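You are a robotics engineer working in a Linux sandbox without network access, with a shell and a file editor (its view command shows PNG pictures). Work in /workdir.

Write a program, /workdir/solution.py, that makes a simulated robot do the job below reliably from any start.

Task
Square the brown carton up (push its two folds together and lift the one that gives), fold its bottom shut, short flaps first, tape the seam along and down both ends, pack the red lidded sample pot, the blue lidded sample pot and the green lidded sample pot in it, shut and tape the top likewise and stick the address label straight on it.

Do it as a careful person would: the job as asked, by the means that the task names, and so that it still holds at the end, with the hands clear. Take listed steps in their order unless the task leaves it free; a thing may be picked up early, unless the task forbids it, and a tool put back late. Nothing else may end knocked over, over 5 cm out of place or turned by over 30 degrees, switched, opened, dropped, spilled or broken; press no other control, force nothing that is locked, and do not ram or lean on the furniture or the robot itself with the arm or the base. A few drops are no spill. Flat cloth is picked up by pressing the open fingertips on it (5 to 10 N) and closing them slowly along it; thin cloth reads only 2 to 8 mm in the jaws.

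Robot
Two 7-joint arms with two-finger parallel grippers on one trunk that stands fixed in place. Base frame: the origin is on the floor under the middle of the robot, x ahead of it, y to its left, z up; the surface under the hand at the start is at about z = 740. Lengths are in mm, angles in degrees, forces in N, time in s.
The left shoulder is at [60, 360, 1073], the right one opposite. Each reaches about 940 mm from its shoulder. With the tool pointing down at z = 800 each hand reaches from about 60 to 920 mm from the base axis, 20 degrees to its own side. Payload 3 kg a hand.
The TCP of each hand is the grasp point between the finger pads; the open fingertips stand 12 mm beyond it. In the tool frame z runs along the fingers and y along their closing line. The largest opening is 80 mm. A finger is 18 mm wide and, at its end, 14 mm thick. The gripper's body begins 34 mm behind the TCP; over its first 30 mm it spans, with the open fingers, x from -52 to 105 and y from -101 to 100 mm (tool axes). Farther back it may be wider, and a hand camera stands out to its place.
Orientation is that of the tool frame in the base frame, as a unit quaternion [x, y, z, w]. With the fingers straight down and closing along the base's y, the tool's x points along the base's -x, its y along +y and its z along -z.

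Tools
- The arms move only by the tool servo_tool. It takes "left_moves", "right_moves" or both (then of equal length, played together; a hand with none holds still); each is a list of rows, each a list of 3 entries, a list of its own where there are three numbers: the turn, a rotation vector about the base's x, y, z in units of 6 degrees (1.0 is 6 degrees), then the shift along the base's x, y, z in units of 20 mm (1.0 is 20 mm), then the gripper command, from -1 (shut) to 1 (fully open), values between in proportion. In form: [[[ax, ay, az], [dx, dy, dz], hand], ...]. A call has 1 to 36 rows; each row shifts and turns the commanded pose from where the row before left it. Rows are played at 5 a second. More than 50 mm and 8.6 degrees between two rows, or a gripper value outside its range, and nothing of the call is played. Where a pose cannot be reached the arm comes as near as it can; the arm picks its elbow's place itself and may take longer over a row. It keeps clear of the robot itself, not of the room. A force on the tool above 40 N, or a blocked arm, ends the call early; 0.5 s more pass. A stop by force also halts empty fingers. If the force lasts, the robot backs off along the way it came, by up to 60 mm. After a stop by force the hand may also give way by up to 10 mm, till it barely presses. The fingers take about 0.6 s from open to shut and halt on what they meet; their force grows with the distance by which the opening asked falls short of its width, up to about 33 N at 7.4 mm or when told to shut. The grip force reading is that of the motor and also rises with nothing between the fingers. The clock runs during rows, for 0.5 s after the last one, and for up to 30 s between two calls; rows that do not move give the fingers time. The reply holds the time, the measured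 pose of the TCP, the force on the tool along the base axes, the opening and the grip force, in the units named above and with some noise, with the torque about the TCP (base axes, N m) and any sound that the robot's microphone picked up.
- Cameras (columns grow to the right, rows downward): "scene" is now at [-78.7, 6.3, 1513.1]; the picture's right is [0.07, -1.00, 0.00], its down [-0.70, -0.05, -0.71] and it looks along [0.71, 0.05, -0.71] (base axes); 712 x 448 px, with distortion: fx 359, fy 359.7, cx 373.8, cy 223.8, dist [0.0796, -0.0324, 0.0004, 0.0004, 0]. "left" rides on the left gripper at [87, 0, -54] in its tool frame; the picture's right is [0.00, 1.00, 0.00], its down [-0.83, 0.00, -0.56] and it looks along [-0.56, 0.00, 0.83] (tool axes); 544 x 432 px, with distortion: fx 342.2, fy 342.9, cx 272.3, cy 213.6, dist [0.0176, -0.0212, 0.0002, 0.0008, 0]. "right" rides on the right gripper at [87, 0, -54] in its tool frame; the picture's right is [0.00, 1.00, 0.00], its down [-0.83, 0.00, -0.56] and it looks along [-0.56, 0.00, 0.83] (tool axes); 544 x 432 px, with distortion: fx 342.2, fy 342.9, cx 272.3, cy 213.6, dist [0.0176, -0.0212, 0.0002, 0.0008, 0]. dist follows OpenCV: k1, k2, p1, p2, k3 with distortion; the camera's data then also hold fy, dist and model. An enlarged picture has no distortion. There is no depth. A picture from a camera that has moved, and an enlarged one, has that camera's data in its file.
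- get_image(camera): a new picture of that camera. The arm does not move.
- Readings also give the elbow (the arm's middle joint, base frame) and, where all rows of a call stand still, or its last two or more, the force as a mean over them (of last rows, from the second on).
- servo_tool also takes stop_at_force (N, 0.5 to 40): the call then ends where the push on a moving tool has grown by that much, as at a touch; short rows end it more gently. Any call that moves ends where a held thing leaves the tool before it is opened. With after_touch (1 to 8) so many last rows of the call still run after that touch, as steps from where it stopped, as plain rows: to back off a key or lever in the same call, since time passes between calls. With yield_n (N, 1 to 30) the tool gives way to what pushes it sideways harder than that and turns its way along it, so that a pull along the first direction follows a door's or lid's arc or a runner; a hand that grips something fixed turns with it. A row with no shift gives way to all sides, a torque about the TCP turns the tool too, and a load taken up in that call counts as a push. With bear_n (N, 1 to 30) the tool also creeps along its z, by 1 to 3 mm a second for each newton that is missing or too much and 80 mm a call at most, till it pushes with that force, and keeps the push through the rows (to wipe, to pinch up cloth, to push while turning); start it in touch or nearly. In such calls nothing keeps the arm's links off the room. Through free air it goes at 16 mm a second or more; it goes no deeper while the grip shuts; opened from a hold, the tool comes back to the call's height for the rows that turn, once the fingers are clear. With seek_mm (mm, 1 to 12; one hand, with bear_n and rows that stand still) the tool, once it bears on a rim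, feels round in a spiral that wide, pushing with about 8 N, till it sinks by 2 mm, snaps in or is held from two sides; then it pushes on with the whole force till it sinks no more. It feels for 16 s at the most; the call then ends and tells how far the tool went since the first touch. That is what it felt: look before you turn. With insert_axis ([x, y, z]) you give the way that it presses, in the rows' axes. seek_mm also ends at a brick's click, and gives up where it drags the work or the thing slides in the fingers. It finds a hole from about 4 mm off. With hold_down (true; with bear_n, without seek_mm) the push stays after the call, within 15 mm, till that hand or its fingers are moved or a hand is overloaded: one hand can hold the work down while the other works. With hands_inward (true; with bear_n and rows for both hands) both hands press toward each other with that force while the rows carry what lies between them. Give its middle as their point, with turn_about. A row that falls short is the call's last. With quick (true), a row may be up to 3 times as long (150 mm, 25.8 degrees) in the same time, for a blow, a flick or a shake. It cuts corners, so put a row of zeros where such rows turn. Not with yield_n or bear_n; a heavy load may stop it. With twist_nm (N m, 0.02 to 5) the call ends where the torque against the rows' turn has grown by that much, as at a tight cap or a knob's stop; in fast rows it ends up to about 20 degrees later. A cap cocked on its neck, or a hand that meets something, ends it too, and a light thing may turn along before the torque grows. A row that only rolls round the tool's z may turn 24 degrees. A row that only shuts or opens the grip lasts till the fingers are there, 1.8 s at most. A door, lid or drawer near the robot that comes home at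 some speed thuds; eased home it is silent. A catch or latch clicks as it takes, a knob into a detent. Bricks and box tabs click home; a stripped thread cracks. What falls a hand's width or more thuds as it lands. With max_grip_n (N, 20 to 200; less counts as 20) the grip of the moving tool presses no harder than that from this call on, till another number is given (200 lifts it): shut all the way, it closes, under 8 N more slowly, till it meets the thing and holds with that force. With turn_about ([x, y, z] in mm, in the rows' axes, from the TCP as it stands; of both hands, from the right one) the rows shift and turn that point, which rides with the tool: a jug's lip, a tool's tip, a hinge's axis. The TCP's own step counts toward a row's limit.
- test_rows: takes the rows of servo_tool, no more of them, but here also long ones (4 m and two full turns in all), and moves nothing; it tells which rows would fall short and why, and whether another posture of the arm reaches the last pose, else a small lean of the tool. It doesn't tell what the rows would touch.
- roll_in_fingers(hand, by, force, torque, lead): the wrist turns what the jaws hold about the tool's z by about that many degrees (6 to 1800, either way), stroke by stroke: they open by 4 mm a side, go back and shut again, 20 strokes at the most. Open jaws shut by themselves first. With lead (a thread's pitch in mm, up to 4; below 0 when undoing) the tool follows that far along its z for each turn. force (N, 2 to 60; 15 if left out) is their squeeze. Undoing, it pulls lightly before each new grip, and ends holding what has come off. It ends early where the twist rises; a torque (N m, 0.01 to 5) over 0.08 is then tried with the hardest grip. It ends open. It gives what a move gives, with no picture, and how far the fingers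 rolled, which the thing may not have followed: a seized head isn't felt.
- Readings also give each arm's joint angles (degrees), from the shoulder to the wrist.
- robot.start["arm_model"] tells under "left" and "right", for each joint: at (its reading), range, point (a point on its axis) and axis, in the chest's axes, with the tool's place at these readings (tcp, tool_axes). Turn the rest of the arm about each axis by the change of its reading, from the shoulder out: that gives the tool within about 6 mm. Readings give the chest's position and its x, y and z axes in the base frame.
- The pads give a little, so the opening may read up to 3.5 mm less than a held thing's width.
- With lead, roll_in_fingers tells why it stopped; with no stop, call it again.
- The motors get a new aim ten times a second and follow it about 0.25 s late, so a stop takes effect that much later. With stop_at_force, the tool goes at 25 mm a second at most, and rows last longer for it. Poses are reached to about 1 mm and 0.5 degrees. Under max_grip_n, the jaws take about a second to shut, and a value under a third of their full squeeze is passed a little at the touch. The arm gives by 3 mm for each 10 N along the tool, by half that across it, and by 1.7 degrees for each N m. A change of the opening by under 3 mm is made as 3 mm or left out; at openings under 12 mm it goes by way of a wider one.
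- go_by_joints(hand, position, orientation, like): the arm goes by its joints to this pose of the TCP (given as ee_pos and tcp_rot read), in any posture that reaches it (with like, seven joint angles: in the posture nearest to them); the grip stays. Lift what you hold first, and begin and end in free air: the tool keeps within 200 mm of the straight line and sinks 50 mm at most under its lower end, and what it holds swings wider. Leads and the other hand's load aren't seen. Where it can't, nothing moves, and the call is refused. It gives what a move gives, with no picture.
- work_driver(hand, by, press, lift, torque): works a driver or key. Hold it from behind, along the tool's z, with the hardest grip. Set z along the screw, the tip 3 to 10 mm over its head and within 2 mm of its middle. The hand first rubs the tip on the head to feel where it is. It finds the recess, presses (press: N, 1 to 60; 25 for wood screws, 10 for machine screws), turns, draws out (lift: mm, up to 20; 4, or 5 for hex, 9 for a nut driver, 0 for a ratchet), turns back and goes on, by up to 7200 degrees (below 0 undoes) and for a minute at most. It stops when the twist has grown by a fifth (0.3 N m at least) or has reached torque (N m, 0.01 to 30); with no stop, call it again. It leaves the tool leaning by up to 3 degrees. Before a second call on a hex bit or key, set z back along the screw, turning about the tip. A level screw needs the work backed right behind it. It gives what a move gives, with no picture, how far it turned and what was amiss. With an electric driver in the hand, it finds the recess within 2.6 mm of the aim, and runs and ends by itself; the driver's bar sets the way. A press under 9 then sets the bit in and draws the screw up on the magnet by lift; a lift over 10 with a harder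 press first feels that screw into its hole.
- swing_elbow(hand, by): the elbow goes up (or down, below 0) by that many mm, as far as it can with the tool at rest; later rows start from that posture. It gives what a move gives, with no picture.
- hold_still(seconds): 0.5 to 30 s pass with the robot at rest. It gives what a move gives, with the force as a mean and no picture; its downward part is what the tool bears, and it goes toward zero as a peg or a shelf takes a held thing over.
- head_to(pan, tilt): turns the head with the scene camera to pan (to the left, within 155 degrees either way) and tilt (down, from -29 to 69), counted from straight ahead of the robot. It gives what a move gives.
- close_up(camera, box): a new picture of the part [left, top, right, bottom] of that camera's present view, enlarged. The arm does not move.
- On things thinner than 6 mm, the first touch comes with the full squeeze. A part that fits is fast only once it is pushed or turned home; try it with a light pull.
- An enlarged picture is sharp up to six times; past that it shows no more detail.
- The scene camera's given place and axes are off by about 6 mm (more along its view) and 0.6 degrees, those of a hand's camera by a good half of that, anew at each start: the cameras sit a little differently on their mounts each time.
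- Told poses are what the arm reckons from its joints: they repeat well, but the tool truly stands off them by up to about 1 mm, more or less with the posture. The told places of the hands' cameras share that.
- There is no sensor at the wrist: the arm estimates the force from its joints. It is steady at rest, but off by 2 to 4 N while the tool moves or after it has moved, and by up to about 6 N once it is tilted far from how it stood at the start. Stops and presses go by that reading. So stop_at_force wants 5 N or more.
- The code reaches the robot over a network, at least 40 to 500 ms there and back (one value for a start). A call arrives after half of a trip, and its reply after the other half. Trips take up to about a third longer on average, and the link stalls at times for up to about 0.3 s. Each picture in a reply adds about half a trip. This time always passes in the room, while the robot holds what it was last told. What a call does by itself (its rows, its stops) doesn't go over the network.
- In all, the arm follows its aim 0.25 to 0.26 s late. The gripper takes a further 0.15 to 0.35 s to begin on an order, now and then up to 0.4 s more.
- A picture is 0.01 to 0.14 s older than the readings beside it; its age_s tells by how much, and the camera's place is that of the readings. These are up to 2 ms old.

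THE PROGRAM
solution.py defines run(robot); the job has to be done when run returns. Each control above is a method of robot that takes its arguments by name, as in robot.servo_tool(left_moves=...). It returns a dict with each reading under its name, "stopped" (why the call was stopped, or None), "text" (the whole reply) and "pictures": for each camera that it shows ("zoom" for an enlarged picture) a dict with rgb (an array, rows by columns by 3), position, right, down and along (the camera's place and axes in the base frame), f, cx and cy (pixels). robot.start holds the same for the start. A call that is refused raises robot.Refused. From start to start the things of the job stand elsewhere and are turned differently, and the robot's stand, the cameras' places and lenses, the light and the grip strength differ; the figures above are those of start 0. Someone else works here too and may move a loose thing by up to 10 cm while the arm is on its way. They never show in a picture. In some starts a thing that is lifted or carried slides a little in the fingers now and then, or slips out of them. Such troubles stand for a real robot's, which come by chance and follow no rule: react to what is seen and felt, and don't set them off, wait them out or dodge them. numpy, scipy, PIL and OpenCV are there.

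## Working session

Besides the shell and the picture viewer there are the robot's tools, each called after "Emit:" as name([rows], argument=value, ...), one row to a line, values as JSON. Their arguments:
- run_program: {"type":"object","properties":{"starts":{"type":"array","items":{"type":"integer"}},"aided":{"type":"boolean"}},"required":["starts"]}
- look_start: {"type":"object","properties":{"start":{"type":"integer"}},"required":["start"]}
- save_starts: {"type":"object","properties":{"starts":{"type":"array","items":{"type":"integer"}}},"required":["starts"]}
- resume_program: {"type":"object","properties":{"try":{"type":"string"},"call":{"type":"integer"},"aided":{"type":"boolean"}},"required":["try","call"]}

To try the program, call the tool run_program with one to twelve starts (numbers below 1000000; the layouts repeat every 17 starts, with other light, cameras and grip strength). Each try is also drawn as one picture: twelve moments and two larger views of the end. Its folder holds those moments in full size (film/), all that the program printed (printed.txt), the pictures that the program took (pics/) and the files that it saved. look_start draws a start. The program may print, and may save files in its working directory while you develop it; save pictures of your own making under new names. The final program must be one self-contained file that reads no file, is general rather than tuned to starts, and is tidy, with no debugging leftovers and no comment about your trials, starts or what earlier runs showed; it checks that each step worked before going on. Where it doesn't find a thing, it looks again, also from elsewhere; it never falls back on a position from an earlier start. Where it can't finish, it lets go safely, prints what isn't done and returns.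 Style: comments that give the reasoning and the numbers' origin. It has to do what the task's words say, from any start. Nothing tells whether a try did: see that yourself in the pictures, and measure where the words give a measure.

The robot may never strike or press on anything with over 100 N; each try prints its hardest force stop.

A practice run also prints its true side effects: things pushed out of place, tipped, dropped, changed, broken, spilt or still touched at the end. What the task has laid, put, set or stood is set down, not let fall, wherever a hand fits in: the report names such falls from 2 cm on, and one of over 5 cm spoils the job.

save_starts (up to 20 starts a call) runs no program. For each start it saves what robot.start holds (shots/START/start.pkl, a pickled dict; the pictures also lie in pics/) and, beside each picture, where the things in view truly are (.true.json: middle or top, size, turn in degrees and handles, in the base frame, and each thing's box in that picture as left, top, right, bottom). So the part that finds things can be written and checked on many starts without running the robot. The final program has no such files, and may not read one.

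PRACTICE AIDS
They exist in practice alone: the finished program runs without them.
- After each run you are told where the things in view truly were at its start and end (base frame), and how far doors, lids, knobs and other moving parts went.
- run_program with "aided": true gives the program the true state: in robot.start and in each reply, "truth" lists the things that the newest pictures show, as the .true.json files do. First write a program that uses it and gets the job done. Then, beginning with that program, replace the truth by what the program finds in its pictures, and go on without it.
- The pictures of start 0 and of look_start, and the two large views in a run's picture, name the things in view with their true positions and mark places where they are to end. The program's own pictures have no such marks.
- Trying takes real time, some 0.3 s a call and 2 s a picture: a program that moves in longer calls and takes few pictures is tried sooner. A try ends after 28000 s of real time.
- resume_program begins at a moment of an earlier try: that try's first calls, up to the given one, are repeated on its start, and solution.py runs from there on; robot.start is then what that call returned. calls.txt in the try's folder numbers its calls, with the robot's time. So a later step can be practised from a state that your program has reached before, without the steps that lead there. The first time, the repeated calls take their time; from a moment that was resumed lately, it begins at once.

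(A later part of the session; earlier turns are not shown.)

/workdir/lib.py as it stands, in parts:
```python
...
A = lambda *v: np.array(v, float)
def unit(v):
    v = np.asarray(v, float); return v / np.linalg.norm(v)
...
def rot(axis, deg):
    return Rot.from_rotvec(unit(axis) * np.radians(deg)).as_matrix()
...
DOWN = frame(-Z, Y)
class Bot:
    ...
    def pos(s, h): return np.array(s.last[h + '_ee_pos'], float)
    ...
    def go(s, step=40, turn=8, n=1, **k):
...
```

View /workdir/runs/002_start0/film.png

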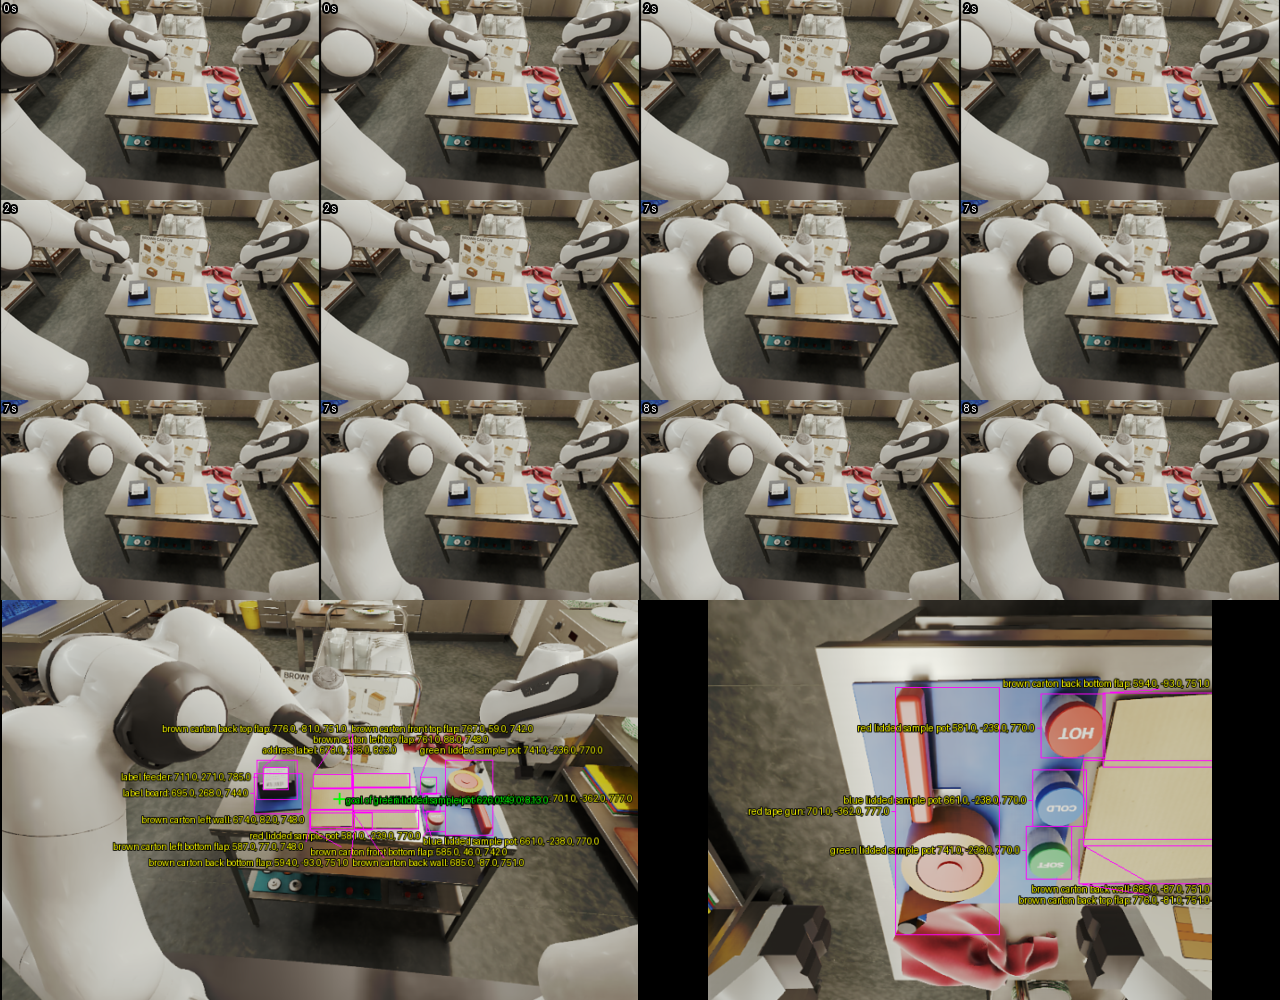

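```bash
cd /workdir; cat > mont.py <<'EOF'
import sys,cv2,numpy as np,glob,os
def mont(files,out,cols=2,w=712):
    ims=[]
    for f in files:
        i=cv2.imread(f); i=cv2.resize(i,(w,int(i.shape[0]*w/i.shape[1])),interpolation=cv2.INTER_AREA if w<i.shape[1] else cv2.INTER_CUBIC)
        cv2.putText(i,os.path.basename(f)[:-4],(4,14),0,0.5,(0,0,0),3);cv2.putText(i,os.path.basename(f)[:-4],(4,14),0,0.5,(0,255,255),1); ims.append(i)
    rows=[]
    for k in range(0,len(ims),cols):
        r=ims[k:k+cols]; H=max(i.shape[0] for i in r)
        r=[np.pad(i,((0,H-i.shape[0]),(0,0),(0,0))) for i in r]
        while len(r)<cols: r.append(r[0]*0)
        rows.append(np.hstack(r))
    cv2.imwrite(out,np.vstack(rows))
if __name__=='__main__':
    mont(sys.argv[3:],'/workdir/v/m.png',int(sys.argv[1]),int(sys.argv[2]))
EOF
python3 mont.py 2 712 runs/002_start0/pics/00[3-8]*.png runs/002_start0/pics/010*.png
```

```text
(no output)
```

View /workdir/v/m.png

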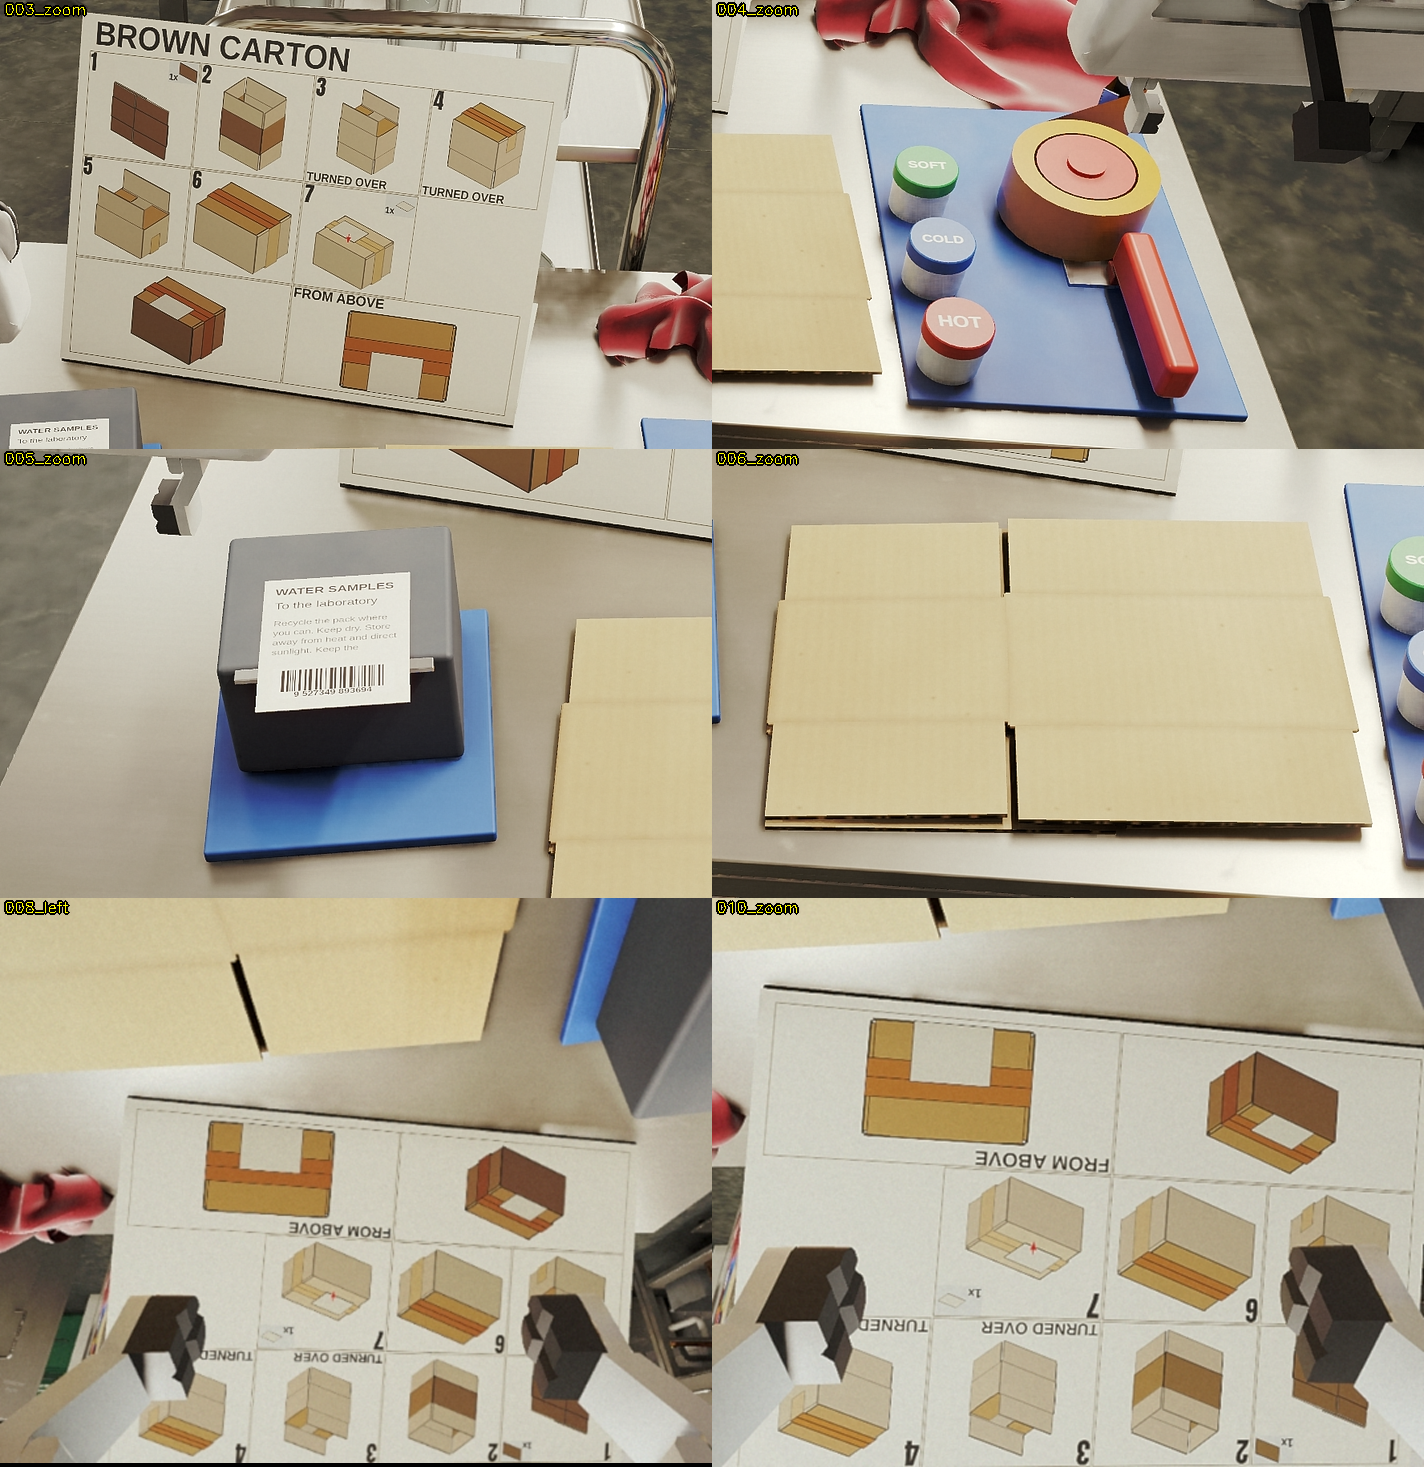

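```bash
cd /workdir; cat >> lib.py <<'EOF'
def proj(pic, P):
    d = np.asarray(P, float) - pic['position']
    z = d @ pic['along']; x = d @ pic['right'] / z; y = d @ pic['down'] / z
    k = pic.get('dist')
    if k is not None:
        r2 = x*x + y*y; f = 1 + k[0]*r2 + k[1]*r2**2 + k[4]*r2**3
        x, y = x*f + 2*k[2]*x*y + k[3]*(r2+2*x*x), y*f + k[2]*(r2+2*y*y) + 2*k[3]*x*y
    return np.stack([pic['cx'] + pic['f']*x, pic['cy'] + pic.get('fy', pic['f'])*y], -1)
CAM_P = A(87, 0, -54); CAM_A = unit([-0.56, 0, 0.83])
def look_pose(target, R, dist):
    return np.asarray(target, float) - R @ (CAM_P + CAM_A * dist)
EOF
cat > solution.py <<'EOF'
exec(open('/workdir/lib.py').read())
def run(robot):
    b = Bot(robot)
    r = b.go(left=([560,330,1000],DOWN), right=([560,-340,1000],DOWN))
    for box in ([335,92,385,135],[380,92,440,135],[335,120,385,160],[370,120,425,160],[330,145,380,180],[378,150,430,188]):
        robot.close_up(camera='scene', box=box)
    def look(t,R,d,zoom=None):
        r=b.go(right=(look_pose(t,R,d),R)); print(r['stopped'], b.pos('right'), r['right_joint angles'])
        robot.get_image(camera='right')
        if zoom: robot.close_up(camera='right',box=zoom)
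    look([720,-360,777], rot(Y,34)@DOWN, 330,[150,170,400,432])
    look([810,-380,777], rot(Y,34)@DOWN, 230,[170,130,370,300])
    R=rot(Z,-90)@DOWN
    look([800,-380,777], R, 260,[170,130,370,300])
    b.go(right=([750,-380,1000],DOWN))
    R=rot(Z,90)@DOWN
    look([800,-380,777], R, 260,[170,130,370,300])
    R=rot(Z,90)@rot(Y,-25)@DOWN
    look([740,-380,777], R, 300,[120,130,420,300])
    look([820,-380,777], R, 270,[170,130,370,300])
EOF
```

```text
(no output)
```

Emit:
run_program(starts=[0])

```text
start 0: the program ran to its end; ended at 29 s after 26 calls; force stops 0; side effects: none; picture: runs/003_start0/film.png
truly, at the start (base frame, mm): brown carton middle [676.0, 52.0, 742.0], turned -86.0 degrees; red lidded sample pot middle [581.0, -239.0, 770.0], turned -89.0 degrees; brown carton inside top [626.0, 49.0, 813.0], turned -86.0 degrees; blue lidded sample pot middle [661.0, -238.0, 770.0], turned -89.0 degrees; green lidded sample pot middle [741.0, -236.0, 770.0], turned -89.0 degrees; address label middle [678.0, 265.0, 823.0], turned -79.0 degrees; brown carton left bottom flap middle [587.0, 77.0, 748.0], turned to 0.0 degrees (shut 90.0, open 0.0); brown carton front bottom flap middle [585.0, 46.0, 742.0], turned to 0.0 degrees (shut 90.0, open 0.0); brown carton left wall middle [674.0, 82.0, 748.0], turned to 2.0 degrees (shut 90.0, open 0.0); red tape gun middle [701.0, -362.0, 777.0], turned 1.0 degrees; label feeder middle [711.0, 271.0, 785.0], turned -79.0 degrees; sample board middle [708.0, -322.0, 745.0], turned -89.0 degrees; label board middle [695.0, 268.0, 744.0], turned -79.0 degrees; brown carton left top flap middle [761.0, 88.0, 748.0], turned to 0.0 degrees (shut 90.0, open 0.0); brown carton front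 top flap middle [767.0, 59.0, 742.0], turned to 0.0 degrees (shut 90.0, open 0.0); brown carton back bottom flap middle [594.0, -93.0, 751.0], turned to 0.0 degrees (shut 90.0, open 0.0)
truly, at the end (base frame, mm): brown carton middle [676.0, 52.0, 742.0], turned -86.0 degrees; red lidded sample pot middle [581.0, -239.0, 770.0], turned -89.0 degrees; brown carton inside top [626.0, 49.0, 813.0], turned -86.0 degrees; blue lidded sample pot middle [661.0, -238.0, 770.0], turned -89.0 degrees; green lidded sample pot middle [741.0, -236.0, 770.0], turned -89.0 degrees; address label middle [678.0, 265.0, 823.0], turned -79.0 degrees; red tape gun middle [701.0, -362.0, 777.0], turned 1.0 degrees; label feeder middle [711.0, 271.0, 785.0], turned -79.0 degrees; sample board middle [708.0, -322.0, 745.0], turned -89.0 degrees; label board middle [695.0, 268.0, 744.0], turned -79.0 degrees; wine red napkin middle [994.0, -306.0, 757.0], its own corners [[950.0, -199.0, 741.0], [1083.0, -253.0, 749.0], [1035.0, -420.0, 741.0], [881.0, -366.0, 741.0]], 38% lying open; brown carton left bottom flap middle [587.0, 77.0, 748.0], turned to 0.0 degrees (shut 90.0, open 0.0); brown carton left wall middle [674.0, 82.0, 748.0], turned to 2.0 degrees (shut 90.0, open 0.0); brown carton front bottom flap middle [585.0, 46.0, 742.0], turned to 0.0 degrees (shut 90.0, open 0.0); brown carton left top flap middle [761.0, 88.0, 748.0], turned to 0.0 degrees (shut 90.0, open 0.0); brown carton front top flap middle [767.0, 59.0, 742.0], turned to 0.0 degrees (shut 90.0, open 0.0)
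truly, parts that move: brown carton left bottom flap turns from 90 (shut) to 0 (open) degrees: 0 at the start, 0 to 0 on the way, 0 at the end; brown carton front bottom flap turns from 90 (shut) to 0 (open) degrees: 0 at the start, 0 to 0 on the way, 0 at the end; brown carton left wall turns from 90 (shut) to 0 (open) degrees: 2 at the start, 2 to 2 on the way, 2 at the end; brown carton left top flap turns from 90 (shut) to 0 (open) degrees: 0 at the start, 0 to 0 on the way, 0 at the end; brown carton front top flap turns from 90 (shut) to 0 (open) degrees: 0 at the start, 0 to 0 on the way, 0 at the end; brown carton back bottom flap turns from 90 (shut) to 0 (open) degrees: 0 at the start, 0 to 0 on the way, 0 at the end; brown carton right bottom flap turns from 90 (shut) to 0 (open) degrees: -0 at the start, -0 to -0 on the way, -0 at the end; brown carton right wall turns from 90 (shut) to 0 (open) degrees: 2 at the start, 2 to 2 on the way, 2 at the end
None [ 733.3 -357.6 1011.5] [0.1, 57.6, 0.2, 35.4, 0.0, 116.5, 0.4]
None [ 736.  -358.1 1008.7] [0.1, 63.1, 0.1, 25.7, 0.0, 120.6, 0.3]
None [ 800.1 -321.8  939.4] [12.7, 43.5, -13.8, 74.4, 10.6, 63.5, 87.8]
None [ 799.3 -438.5  939.1] [-14.5, 43.8, 12.2, 73.6, -9.8, 63.7, -91.3]
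None [ 741.  -533.6  920.1] [-35.5, 43.8, 21.2, 79.6, 9.8, 67.3, -113.3]
None [ 819.4 -511.5  902.9] [-25.8, 64.1, 19.8, 45.5, 6.2, 79.2, -107.2]
```

```bash
cd /workdir; ls runs/003_start0/pics/*.png; python3 mont.py 2 712 $(ls runs/003_start0/pics/*zoom.png | head -6); cp v/m.png v/m1.png;  python3 mont.py 3 544 $(ls runs/003_start0/pics/*.png | tail -12)
```

```text
runs/003_start0/pics/000_left.png
runs/003_start0/pics/000_right.png
runs/003_start0/pics/000_scene.png
runs/003_start0/pics/002_zoom.png
runs/003_start0/pics/003_zoom.png
runs/003_start0/pics/004_zoom.png
runs/003_start0/pics/005_zoom.png
runs/003_start0/pics/006_zoom.png
runs/003_start0/pics/007_zoom.png
runs/003_start0/pics/010_right.png
runs/003_start0/pics/011_zoom.png
runs/003_start0/pics/013_right.png
runs/003_start0/pics/014_zoom.png
runs/003_start0/pics/017_right.png
runs/003_start0/pics/018_zoom.png
runs/003_start0/pics/022_right.png
runs/003_start0/pics/023_zoom.png
runs/003_start0/pics/025_right.png
runs/003_start0/pics/026_zoom.png
runs/003_start0/pics/029_right.png
runs/003_start0/pics/030_zoom.png
```

View /workdir/v/m1.png

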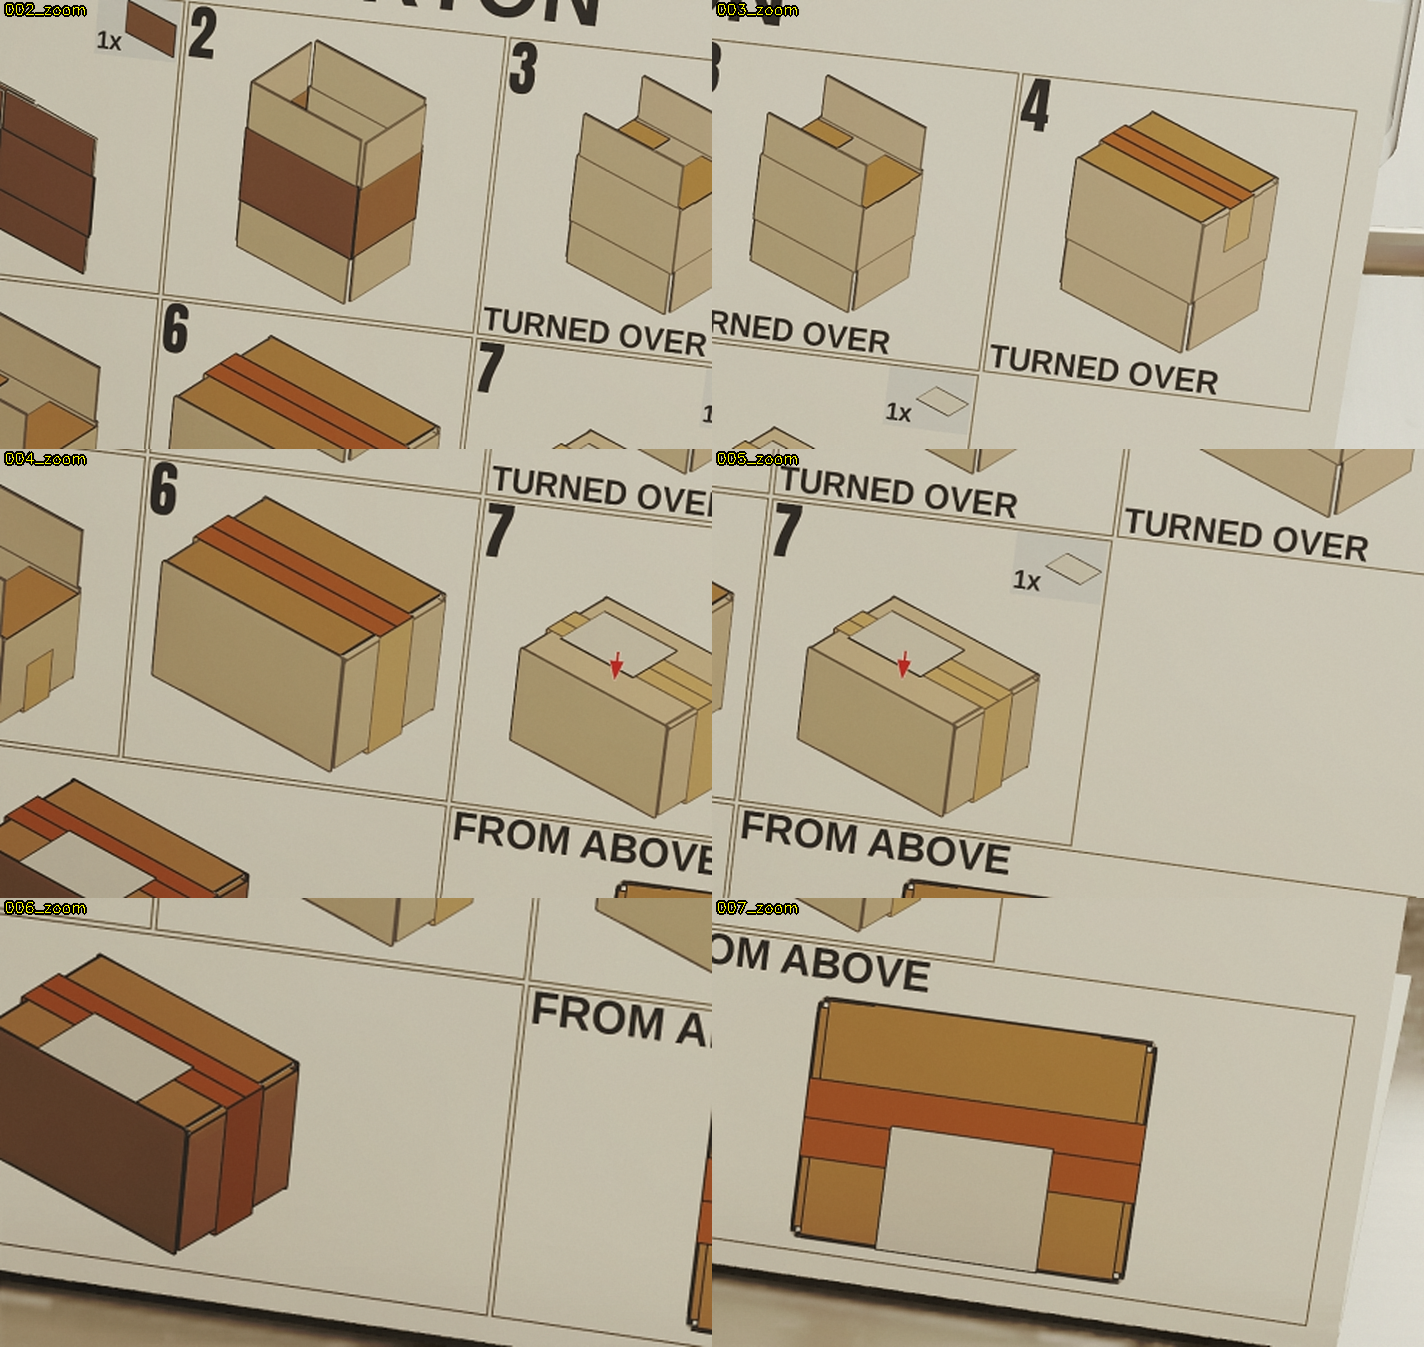

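View /workdir/v/m.png

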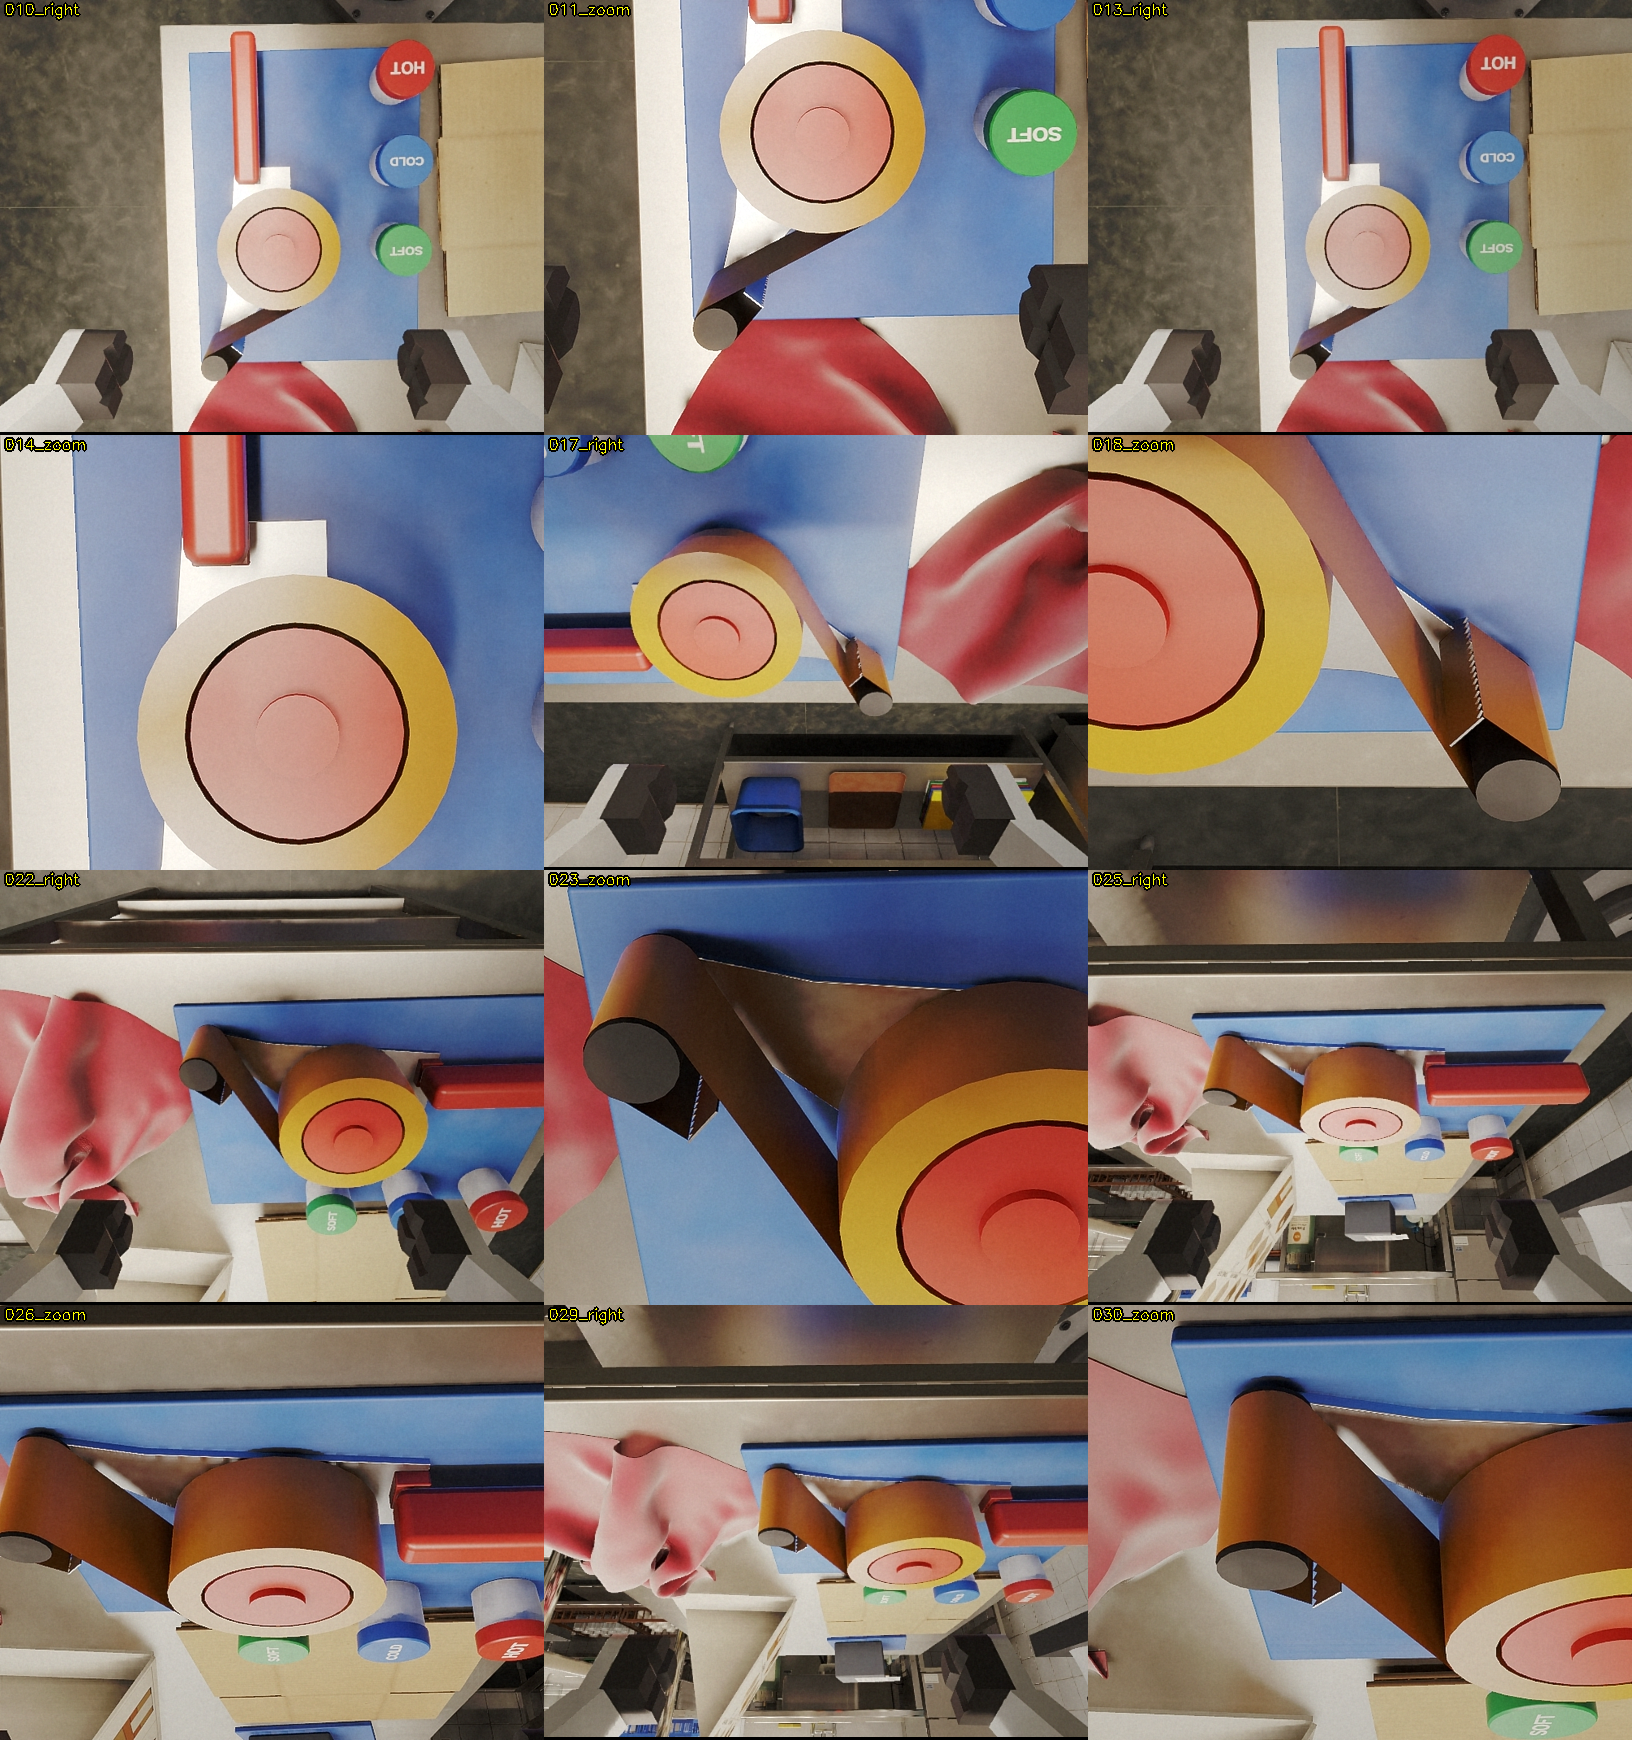

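```bash
cd /workdir; cat > lib.py <<'EOF'
import numpy as np, cv2
from scipy.spatial.transform import Rotation as Rot, Slerp
np.set_printoptions(precision=1, suppress=True, linewidth=200)
A = lambda *v: np.array(v, float)
def unit(v):
    v = np.asarray(v, float); return v / np.linalg.norm(v)
def frame(z, y):
    z = unit(z); y = unit(np.asarray(y, float) - z * np.dot(y, z))
    return np.column_stack([np.cross(y, z), y, z])
def framex(z, x):
    return frame(z, np.cross(z, x))
def rot(axis, deg):
    return Rot.from_rotvec(unit(axis) * np.radians(deg)).as_matrix()
def rotvec(R): return np.degrees(Rot.from_matrix(R).as_rotvec())
def cosd(a): return np.cos(np.radians(a))
def sind(a): return np.sin(np.radians(a))
X, Y, Z = np.eye(3)
DOWN = frame(-Z, Y)
HANDS = ('left', 'right')
def proj(pic, P):
    d = np.asarray(P, float) - pic['position']
    z = d @ pic['along']; x = d @ pic['right'] / z; y = d @ pic['down'] / z
    k = pic.get('dist')
    if k is not None:
        r2 = x*x + y*y; f = 1 + k[0]*r2 + k[1]*r2**2 + k[4]*r2**3
        x, y = x*f + 2*k[2]*x*y + k[3]*(r2+2*x*x), y*f + k[2]*(r2+2*y*y) + 2*k[3]*x*y
    return np.stack([pic['cx'] + pic['f']*x, pic['cy'] + pic.get('fy', pic['f'])*y], -1)
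CAM_P = A(87, 0, -54); CAM_A = unit([-0.56, 0, 0.83])
def look_pose(target, R, dist):
    return np.asarray(target, float) - R @ (CAM_P + CAM_A * dist)

class Bot:
    def __init__(s, robot):
        s.r = robot; s.last = robot.start; s.T = {}
        if 'left_ee_pos' not in s.last: s.last = robot.hold_still(seconds=0.5)
        s.g = {h: (float(np.clip(s.last[h + '_finger_gap'], 0, 80)) if s.last[h+'_gripper_force'] < 5 else 0.) for h in HANDS}
        s.cmd = {h: (s.pos(h), s.R(h)) for h in HANDS}
        s.note(robot.start)
    def note(s, r):
        if r.get('truth'):
            t = r['truth']; t = t['things'] if isinstance(t, dict) else t
            s.T = {x['name'].replace('brown carton ', ''): x for x in t}
    def pos(s, h): return np.array(s.last[h + '_ee_pos'], float)
    def R(s, h): return Rot.from_quat(s.last[h + '_tcp_rot']).as_matrix()
    def F(s, h): return np.array(s.last[h + '_force'], float)
    def gap(s, h): return s.last[h + '_finger_gap']
    def call(s, name, **k):
        r = getattr(s.r, name)(**k)
        if 'left_ee_pos' in r: s.last = r
        s.note(r)
        return r
    def sync(s, hands=HANDS):
        for h in hands: s.cmd[h] = (s.pos(h), s.R(h))
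    def path(s, step=40, turn=8, **k):
        """left=/right= lists of (p,R,gap) waypoints (None keeps)."""
        W = {h: k.pop(h) for h in HANDS if h in k}
        rows = {h: [] for h in W}
        cur = {h: s.cmd[h] for h in W}
        for i in range(max(map(len, W.values()))):
            nxt, n = {}, 1
            for h in W:
                t = (list(W[h][i]) if i < len(W[h]) else []) + [None] * 3
                p = cur[h][0] if t[0] is None else np.array(t[0], float)
                R = cur[h][1] if t[1] is None else t[1]
                if t[2] is not None: s.g[h] = t[2]
                nxt[h] = (p, R)
                n = max(n, int(np.ceil(np.linalg.norm(p - cur[h][0]) / step - 1e-6)),
                        int(np.ceil(np.linalg.norm(rotvec(R @ cur[h][1].T)) / turn - 1e-6)))
            for h in W:
                rows[h] += [[(rotvec(nxt[h][1] @ cur[h][1].T) / n / 6).tolist(), ((nxt[h][0] - cur[h][0]) / n / 20).tolist(), s.g[h] / 40 - 1]] * n
            cur = nxt
        N = len(next(iter(rows.values())))
        for i in range(0, N, 36):
            r = s.call('servo_tool', **{h + '_moves': rows[h][i:i + 36] for h in W}, **k)
            if r['stopped']:
                print('   STOP', r['stopped']); s.sync(W); return r
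        for h in W:
            s.cmd[h] = cur[h]
            e = np.linalg.norm(s.pos(h) - cur[h][0]); ea = np.linalg.norm(rotvec(s.R(h) @ cur[h][1].T))
            if e > 6 or ea > 4:
                print('   SHORT', h, round(e, 1), round(ea, 1), s.last[h + '_joint angles'], [l for l in r['text'].split('\n') if ':' not in l or len(l) > 110]); s.sync([h])
        return r
    def go(s, **k):
        return s.path(**{a: ([v] if a in HANDS else v) for a, v in k.items()})
    def st(s, tag='', hands=HANDS):
        print(tag, 't%.0f' % s.last['time'], *['%s p%s d%s F%s g%.1f' % (h[0].upper(), s.pos(h), s.pos(h) - s.cmd[h][0], s.F(h), s.gap(h)) for h in hands])
    def ang(s):
        return ' '.join('%s=%g' % (''.join(w[0] for w in n.split()), x['now']) for n, x in sorted(s.T.items()) if 'now' in x)
    def snap(s, tag='', at=(680, 0, 830), size=260):
        if not hasattr(s, 'scene'): s.scene = s.call('get_image', camera='scene')['pictures']['scene']
        c = proj(s.scene, at); w = size * s.scene['f'] / np.linalg.norm(np.array(at) - s.scene['position'])
        r = s.call('close_up', camera='scene', box=[int(c[0] - w), int(c[1] - w * .63), int(c[0] + w), int(c[1] + w * .63)])
        c = s.T.get('brown carton')
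        print('  [%s]' % tag, s.ang(), c and (c['centre'], c['yaw'], c['tilt']))
        return r
EOF
cat > solution.py <<'EOF'
exec(open('/workdir/lib.py').read())
def run(robot):
    b = Bot(robot)
    b.go(left=([560,300,1000],DOWN), right=([560,-300,1000],DOWN))
    # hand shape: right hand seen by the scene camera from the side and front
    b.go(right=([450,-60,1100],framex(-Z,Y),80)); b.snap('h1',at=(450,-60,1180),size=190)
    b.go(right=([450,-60,1100],framex(unit([1,0,-1]),Y),0)); b.snap('h2',at=(400,-60,1150),size=190)
    b.go(right=([450,-60,1100],framex(unit([1,0,-1]),-Z+0*X),80)); b.snap('h3',at=(400,-60,1150),size=190)
    b.go(right=([560,-60,900],DOWN,0))
    # press on the table edge region
    b.go(right=([545,-150,765],DOWN,0)); b.st('above')
    r=b.go(right=([545,-150,740],DOWN,0),stop_at_force=8,step=5); b.st('touch'); print(r['text'])
    b.go(right=(b.pos('right')-3*Z,)); b.st('press')
    for i in range(3):
        b.go(right=(None,)); b.st('zero')
    b.go(right=(b.cmd['right'][0]+20*Z,)); b.st('up')
    print(b.call('test_rows', right_moves=[[[0,0,0],[30,0,5],1]])['text'])
    print(b.T.keys())
EOF
```

```text
(no output)
```

Emit:
run_program(starts=[0], aided=true)

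```text
start 0: the program ran to its end; ended at 27 s after 17 calls; force stops 0; side effects: none; picture: runs/004_start0/film.png
truly, at the start (base frame, mm): brown carton middle [676.0, 52.0, 742.0], turned -86.0 degrees; red lidded sample pot middle [581.0, -239.0, 770.0], turned -89.0 degrees; brown carton inside top [626.0, 49.0, 813.0], turned -86.0 degrees; blue lidded sample pot middle [661.0, -238.0, 770.0], turned -89.0 degrees; green lidded sample pot middle [741.0, -236.0, 770.0], turned -89.0 degrees; address label middle [678.0, 265.0, 823.0], turned -79.0 degrees; brown carton left bottom flap middle [587.0, 77.0, 748.0], turned to 0.0 degrees (shut 90.0, open 0.0); brown carton front bottom flap middle [585.0, 46.0, 742.0], turned to 0.0 degrees (shut 90.0, open 0.0); brown carton left wall middle [674.0, 82.0, 748.0], turned to 2.0 degrees (shut 90.0, open 0.0); red tape gun middle [701.0, -362.0, 777.0], turned 1.0 degrees; label feeder middle [711.0, 271.0, 785.0], turned -79.0 degrees; sample board middle [708.0, -322.0, 745.0], turned -89.0 degrees; label board middle [695.0, 268.0, 744.0], turned -79.0 degrees; brown carton left top flap middle [761.0, 88.0, 748.0], turned to 0.0 degrees (shut 90.0, open 0.0); brown carton front top flap middle [767.0, 59.0, 742.0], turned to 0.0 degrees (shut 90.0, open 0.0); brown carton back bottom flap middle [594.0, -93.0, 751.0], turned to 0.0 degrees (shut 90.0, open 0.0)
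truly, at the end (base frame, mm): brown carton middle [676.0, 52.0, 742.0], turned -86.0 degrees; red lidded sample pot middle [581.0, -240.0, 770.0], turned -89.0 degrees; brown carton inside top [626.0, 49.0, 813.0], turned -86.0 degrees; address label middle [678.0, 265.0, 823.0], turned -79.0 degrees; brown carton right bottom flap middle [600.0, -123.0, 744.0], turned to -0.0 degrees (shut 90.0, open 0.0); brown carton back bottom flap middle [594.0, -93.0, 751.0], turned to 0.0 degrees (shut 90.0, open 0.0); brown carton back wall middle [685.0, -87.0, 751.0], turned to 178.0 degrees (shut 90.0, open 0.0); brown carton front bottom flap middle [585.0, 46.0, 742.0], turned to 0.0 degrees (shut 90.0, open 0.0); brown carton left bottom flap middle [587.0, 77.0, 748.0], turned to 0.0 degrees (shut 90.0, open 0.0); sample board middle [708.0, -322.0, 745.0], turned -89.0 degrees; brown carton back top flap middle [776.0, -81.0, 751.0], turned to 0.0 degrees (shut 90.0, open 0.0); label feeder middle [711.0, 271.0, 785.0], turned -79.0 degrees; brown carton left wall middle [674.0, 82.0, 748.0], turned to 2.0 degrees (shut 90.0, open 0.0); red tape gun middle [701.0, -362.0, 777.0], turned 1.0 degrees; label board middle [695.0, 268.0, 744.0], turned -79.0 degrees; brown carton front top flap middle [767.0, 59.0, 742.0], turned to 0.0 degrees (shut 90.0, open 0.0)
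truly, parts that move: brown carton left bottom flap turns from 90 (shut) to 0 (open) degrees: 0 at the start, 0 to 0 on the way, 0 at the end; brown carton front bottom flap turns from 90 (shut) to 0 (open) degrees: 0 at the start, 0 to 0 on the way, 0 at the end; brown carton left wall turns from 90 (shut) to 0 (open) degrees: 2 at the start, 2 to 2 on the way, 2 at the end; brown carton left top flap turns from 90 (shut) to 0 (open) degrees: 0 at the start, 0 to 0 on the way, 0 at the end; brown carton front top flap turns from 90 (shut) to 0 (open) degrees: 0 at the start, 0 to 0 on the way, 0 at the end; brown carton back bottom flap turns from 90 (shut) to 0 (open) degrees: 0 at the start, 0 to 0 on the way, 0 at the end; brown carton right bottom flap turns from 90 (shut) to 0 (open) degrees: -0 at the start, -0 to -0 on the way, -0 at the end; brown carton right wall turns from 90 (shut) to 0 (open) degrees: 2 at the start, 2 to 2 on the way, 2 at the end
2] g80.1 R p[ 545.2 -149.6  765.4] d[0.2 0.4 0.4] F[-1.7  1.5 -0.1] g0.0
   STOP stopped in row 3 (right hand): the force on the tool changed by as much as was asked; the commanded pose now lies on the row's line, as far along as the tool got
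touch t21 L p[ 559.7  300.3 1000.1] d[-0.3  0.3  0.1] F[0.1 0.3 0.1] g80.1 R p[ 545.6 -149.6  756.9] d[0. 0. 0.] F[-1.   1.4 -1. ] g0.0
time: 21.4
left_ee_pos: [559.7, 300.3, 1000.1]
left_tcp_rot: [0.0, 1.0, 0.0, 0.0]
left_force: [0.1, 0.3, 0.1]
left_wrist_torque: [-0.05, 0.14, 0.1]
left_finger_gap: 80.1
left_gripper_force: 0.1
left_joint angles: [9.2, -2.4, -2.3, 132.7, -0.1, 49.7, 6.9]
left_elbow: [129.0, 352.1, 1392.0]
right_ee_pos: [545.6, -149.6, 756.9]
right_tcp_rot: [0.002, 1.0, -0.001, -0.001]
right_force: [-1.0, 1.4, -1.0]
right_wrist_torque: [-0.12, 0.0, -0.07]
right_finger_gap: 0.0
right_gripper_force: 25.1
right_joint angles: [-21.8, 42.8, 40.5, 124.6, -54.9, 32.8, 60.6]
right_elbow: [322.2, -407.0, 1262.0]
right joints allow a turn about the tool's z of: [140.0, -280.0]
chest position: [-0.2, 0.1, 1073.2]
chest axes: [[1.0, 0.0, 0.0001], [0.0, 1.0, 0.0], [-0.0001, 0.0, 1.0]]
head pan, tilt: [4.3, 44.9]
stopped in row 3 (right hand): the force on the tool changed by as much as was asked; the commanded pose now lies on the row's line, as far along as the tool got
press t22 L p[ 559.6  300.2 1000.2] d[-0.4  0.2  0.2] F[0.2 0.4 0.2] g80.1 R p[ 545.9 -150.   756. ] d[ 0.3 -0.4  2.1] F[-3.1  1.6  5.4] g0.0
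zero t24 L p[ 559.6  300.2 1000.1] d[-0.4  0.2  0.1] F[0.2 0.3 0.2] g80.1 R p[ 545.9 -150.   756. ] d[ 0.3 -0.4  2.1] F[-2.6  1.7  5.1] g0.0
zero t25 L p[ 559.6  300.2 1000.1] d[-0.4  0.2  0.1] F[0.2 0.3 0.1] g80.1 R p[ 545.9 -149.9  756. ] d[ 0.3 -0.3  2.1] F[-2.8  1.9  5. ] g0.0
zero t26 L p[ 559.6  300.2 1000.1] d[-0.4  0.2  0.1] F[0.2 0.4 0.2] g80.1 R p[ 545.9 -149.9  756. ] d[ 0.3 -0.3  2.1] F[-2.6  2.   5. ] g0.0
up t27 L p[ 559.8  300.2 1000.1] d[-0.2  0.2  0.1] F[-0.1  0.1  0.6] g80.1 R p[ 545.4 -150.1  774. ] d[-0.2 -0.5  0.1] F[-0.5  0.6  0.2] g0.0
right hand would fall short: row 1 (row 1: the arm is stretched; short by 312.0 mm and 0.0 degrees; no clear posture reaches the last pose from here)
dict_keys(['brown carton', 'red lidded sample pot', 'inside', 'blue lidded sample pot', 'green lidded sample pot', 'address label', 'right bottom flap', 'back bottom flap', 'right wall', 'back wall', 'front bottom flap', 'left bottom flap', 'right top flap', 'sample board', 'back top flap', 'label feeder'])
```

```bash
cd /workdir; python3 mont.py 2 600 $(ls runs/004_start0/pics/*zoom.png | head -6)
```

```text
(no output)
```

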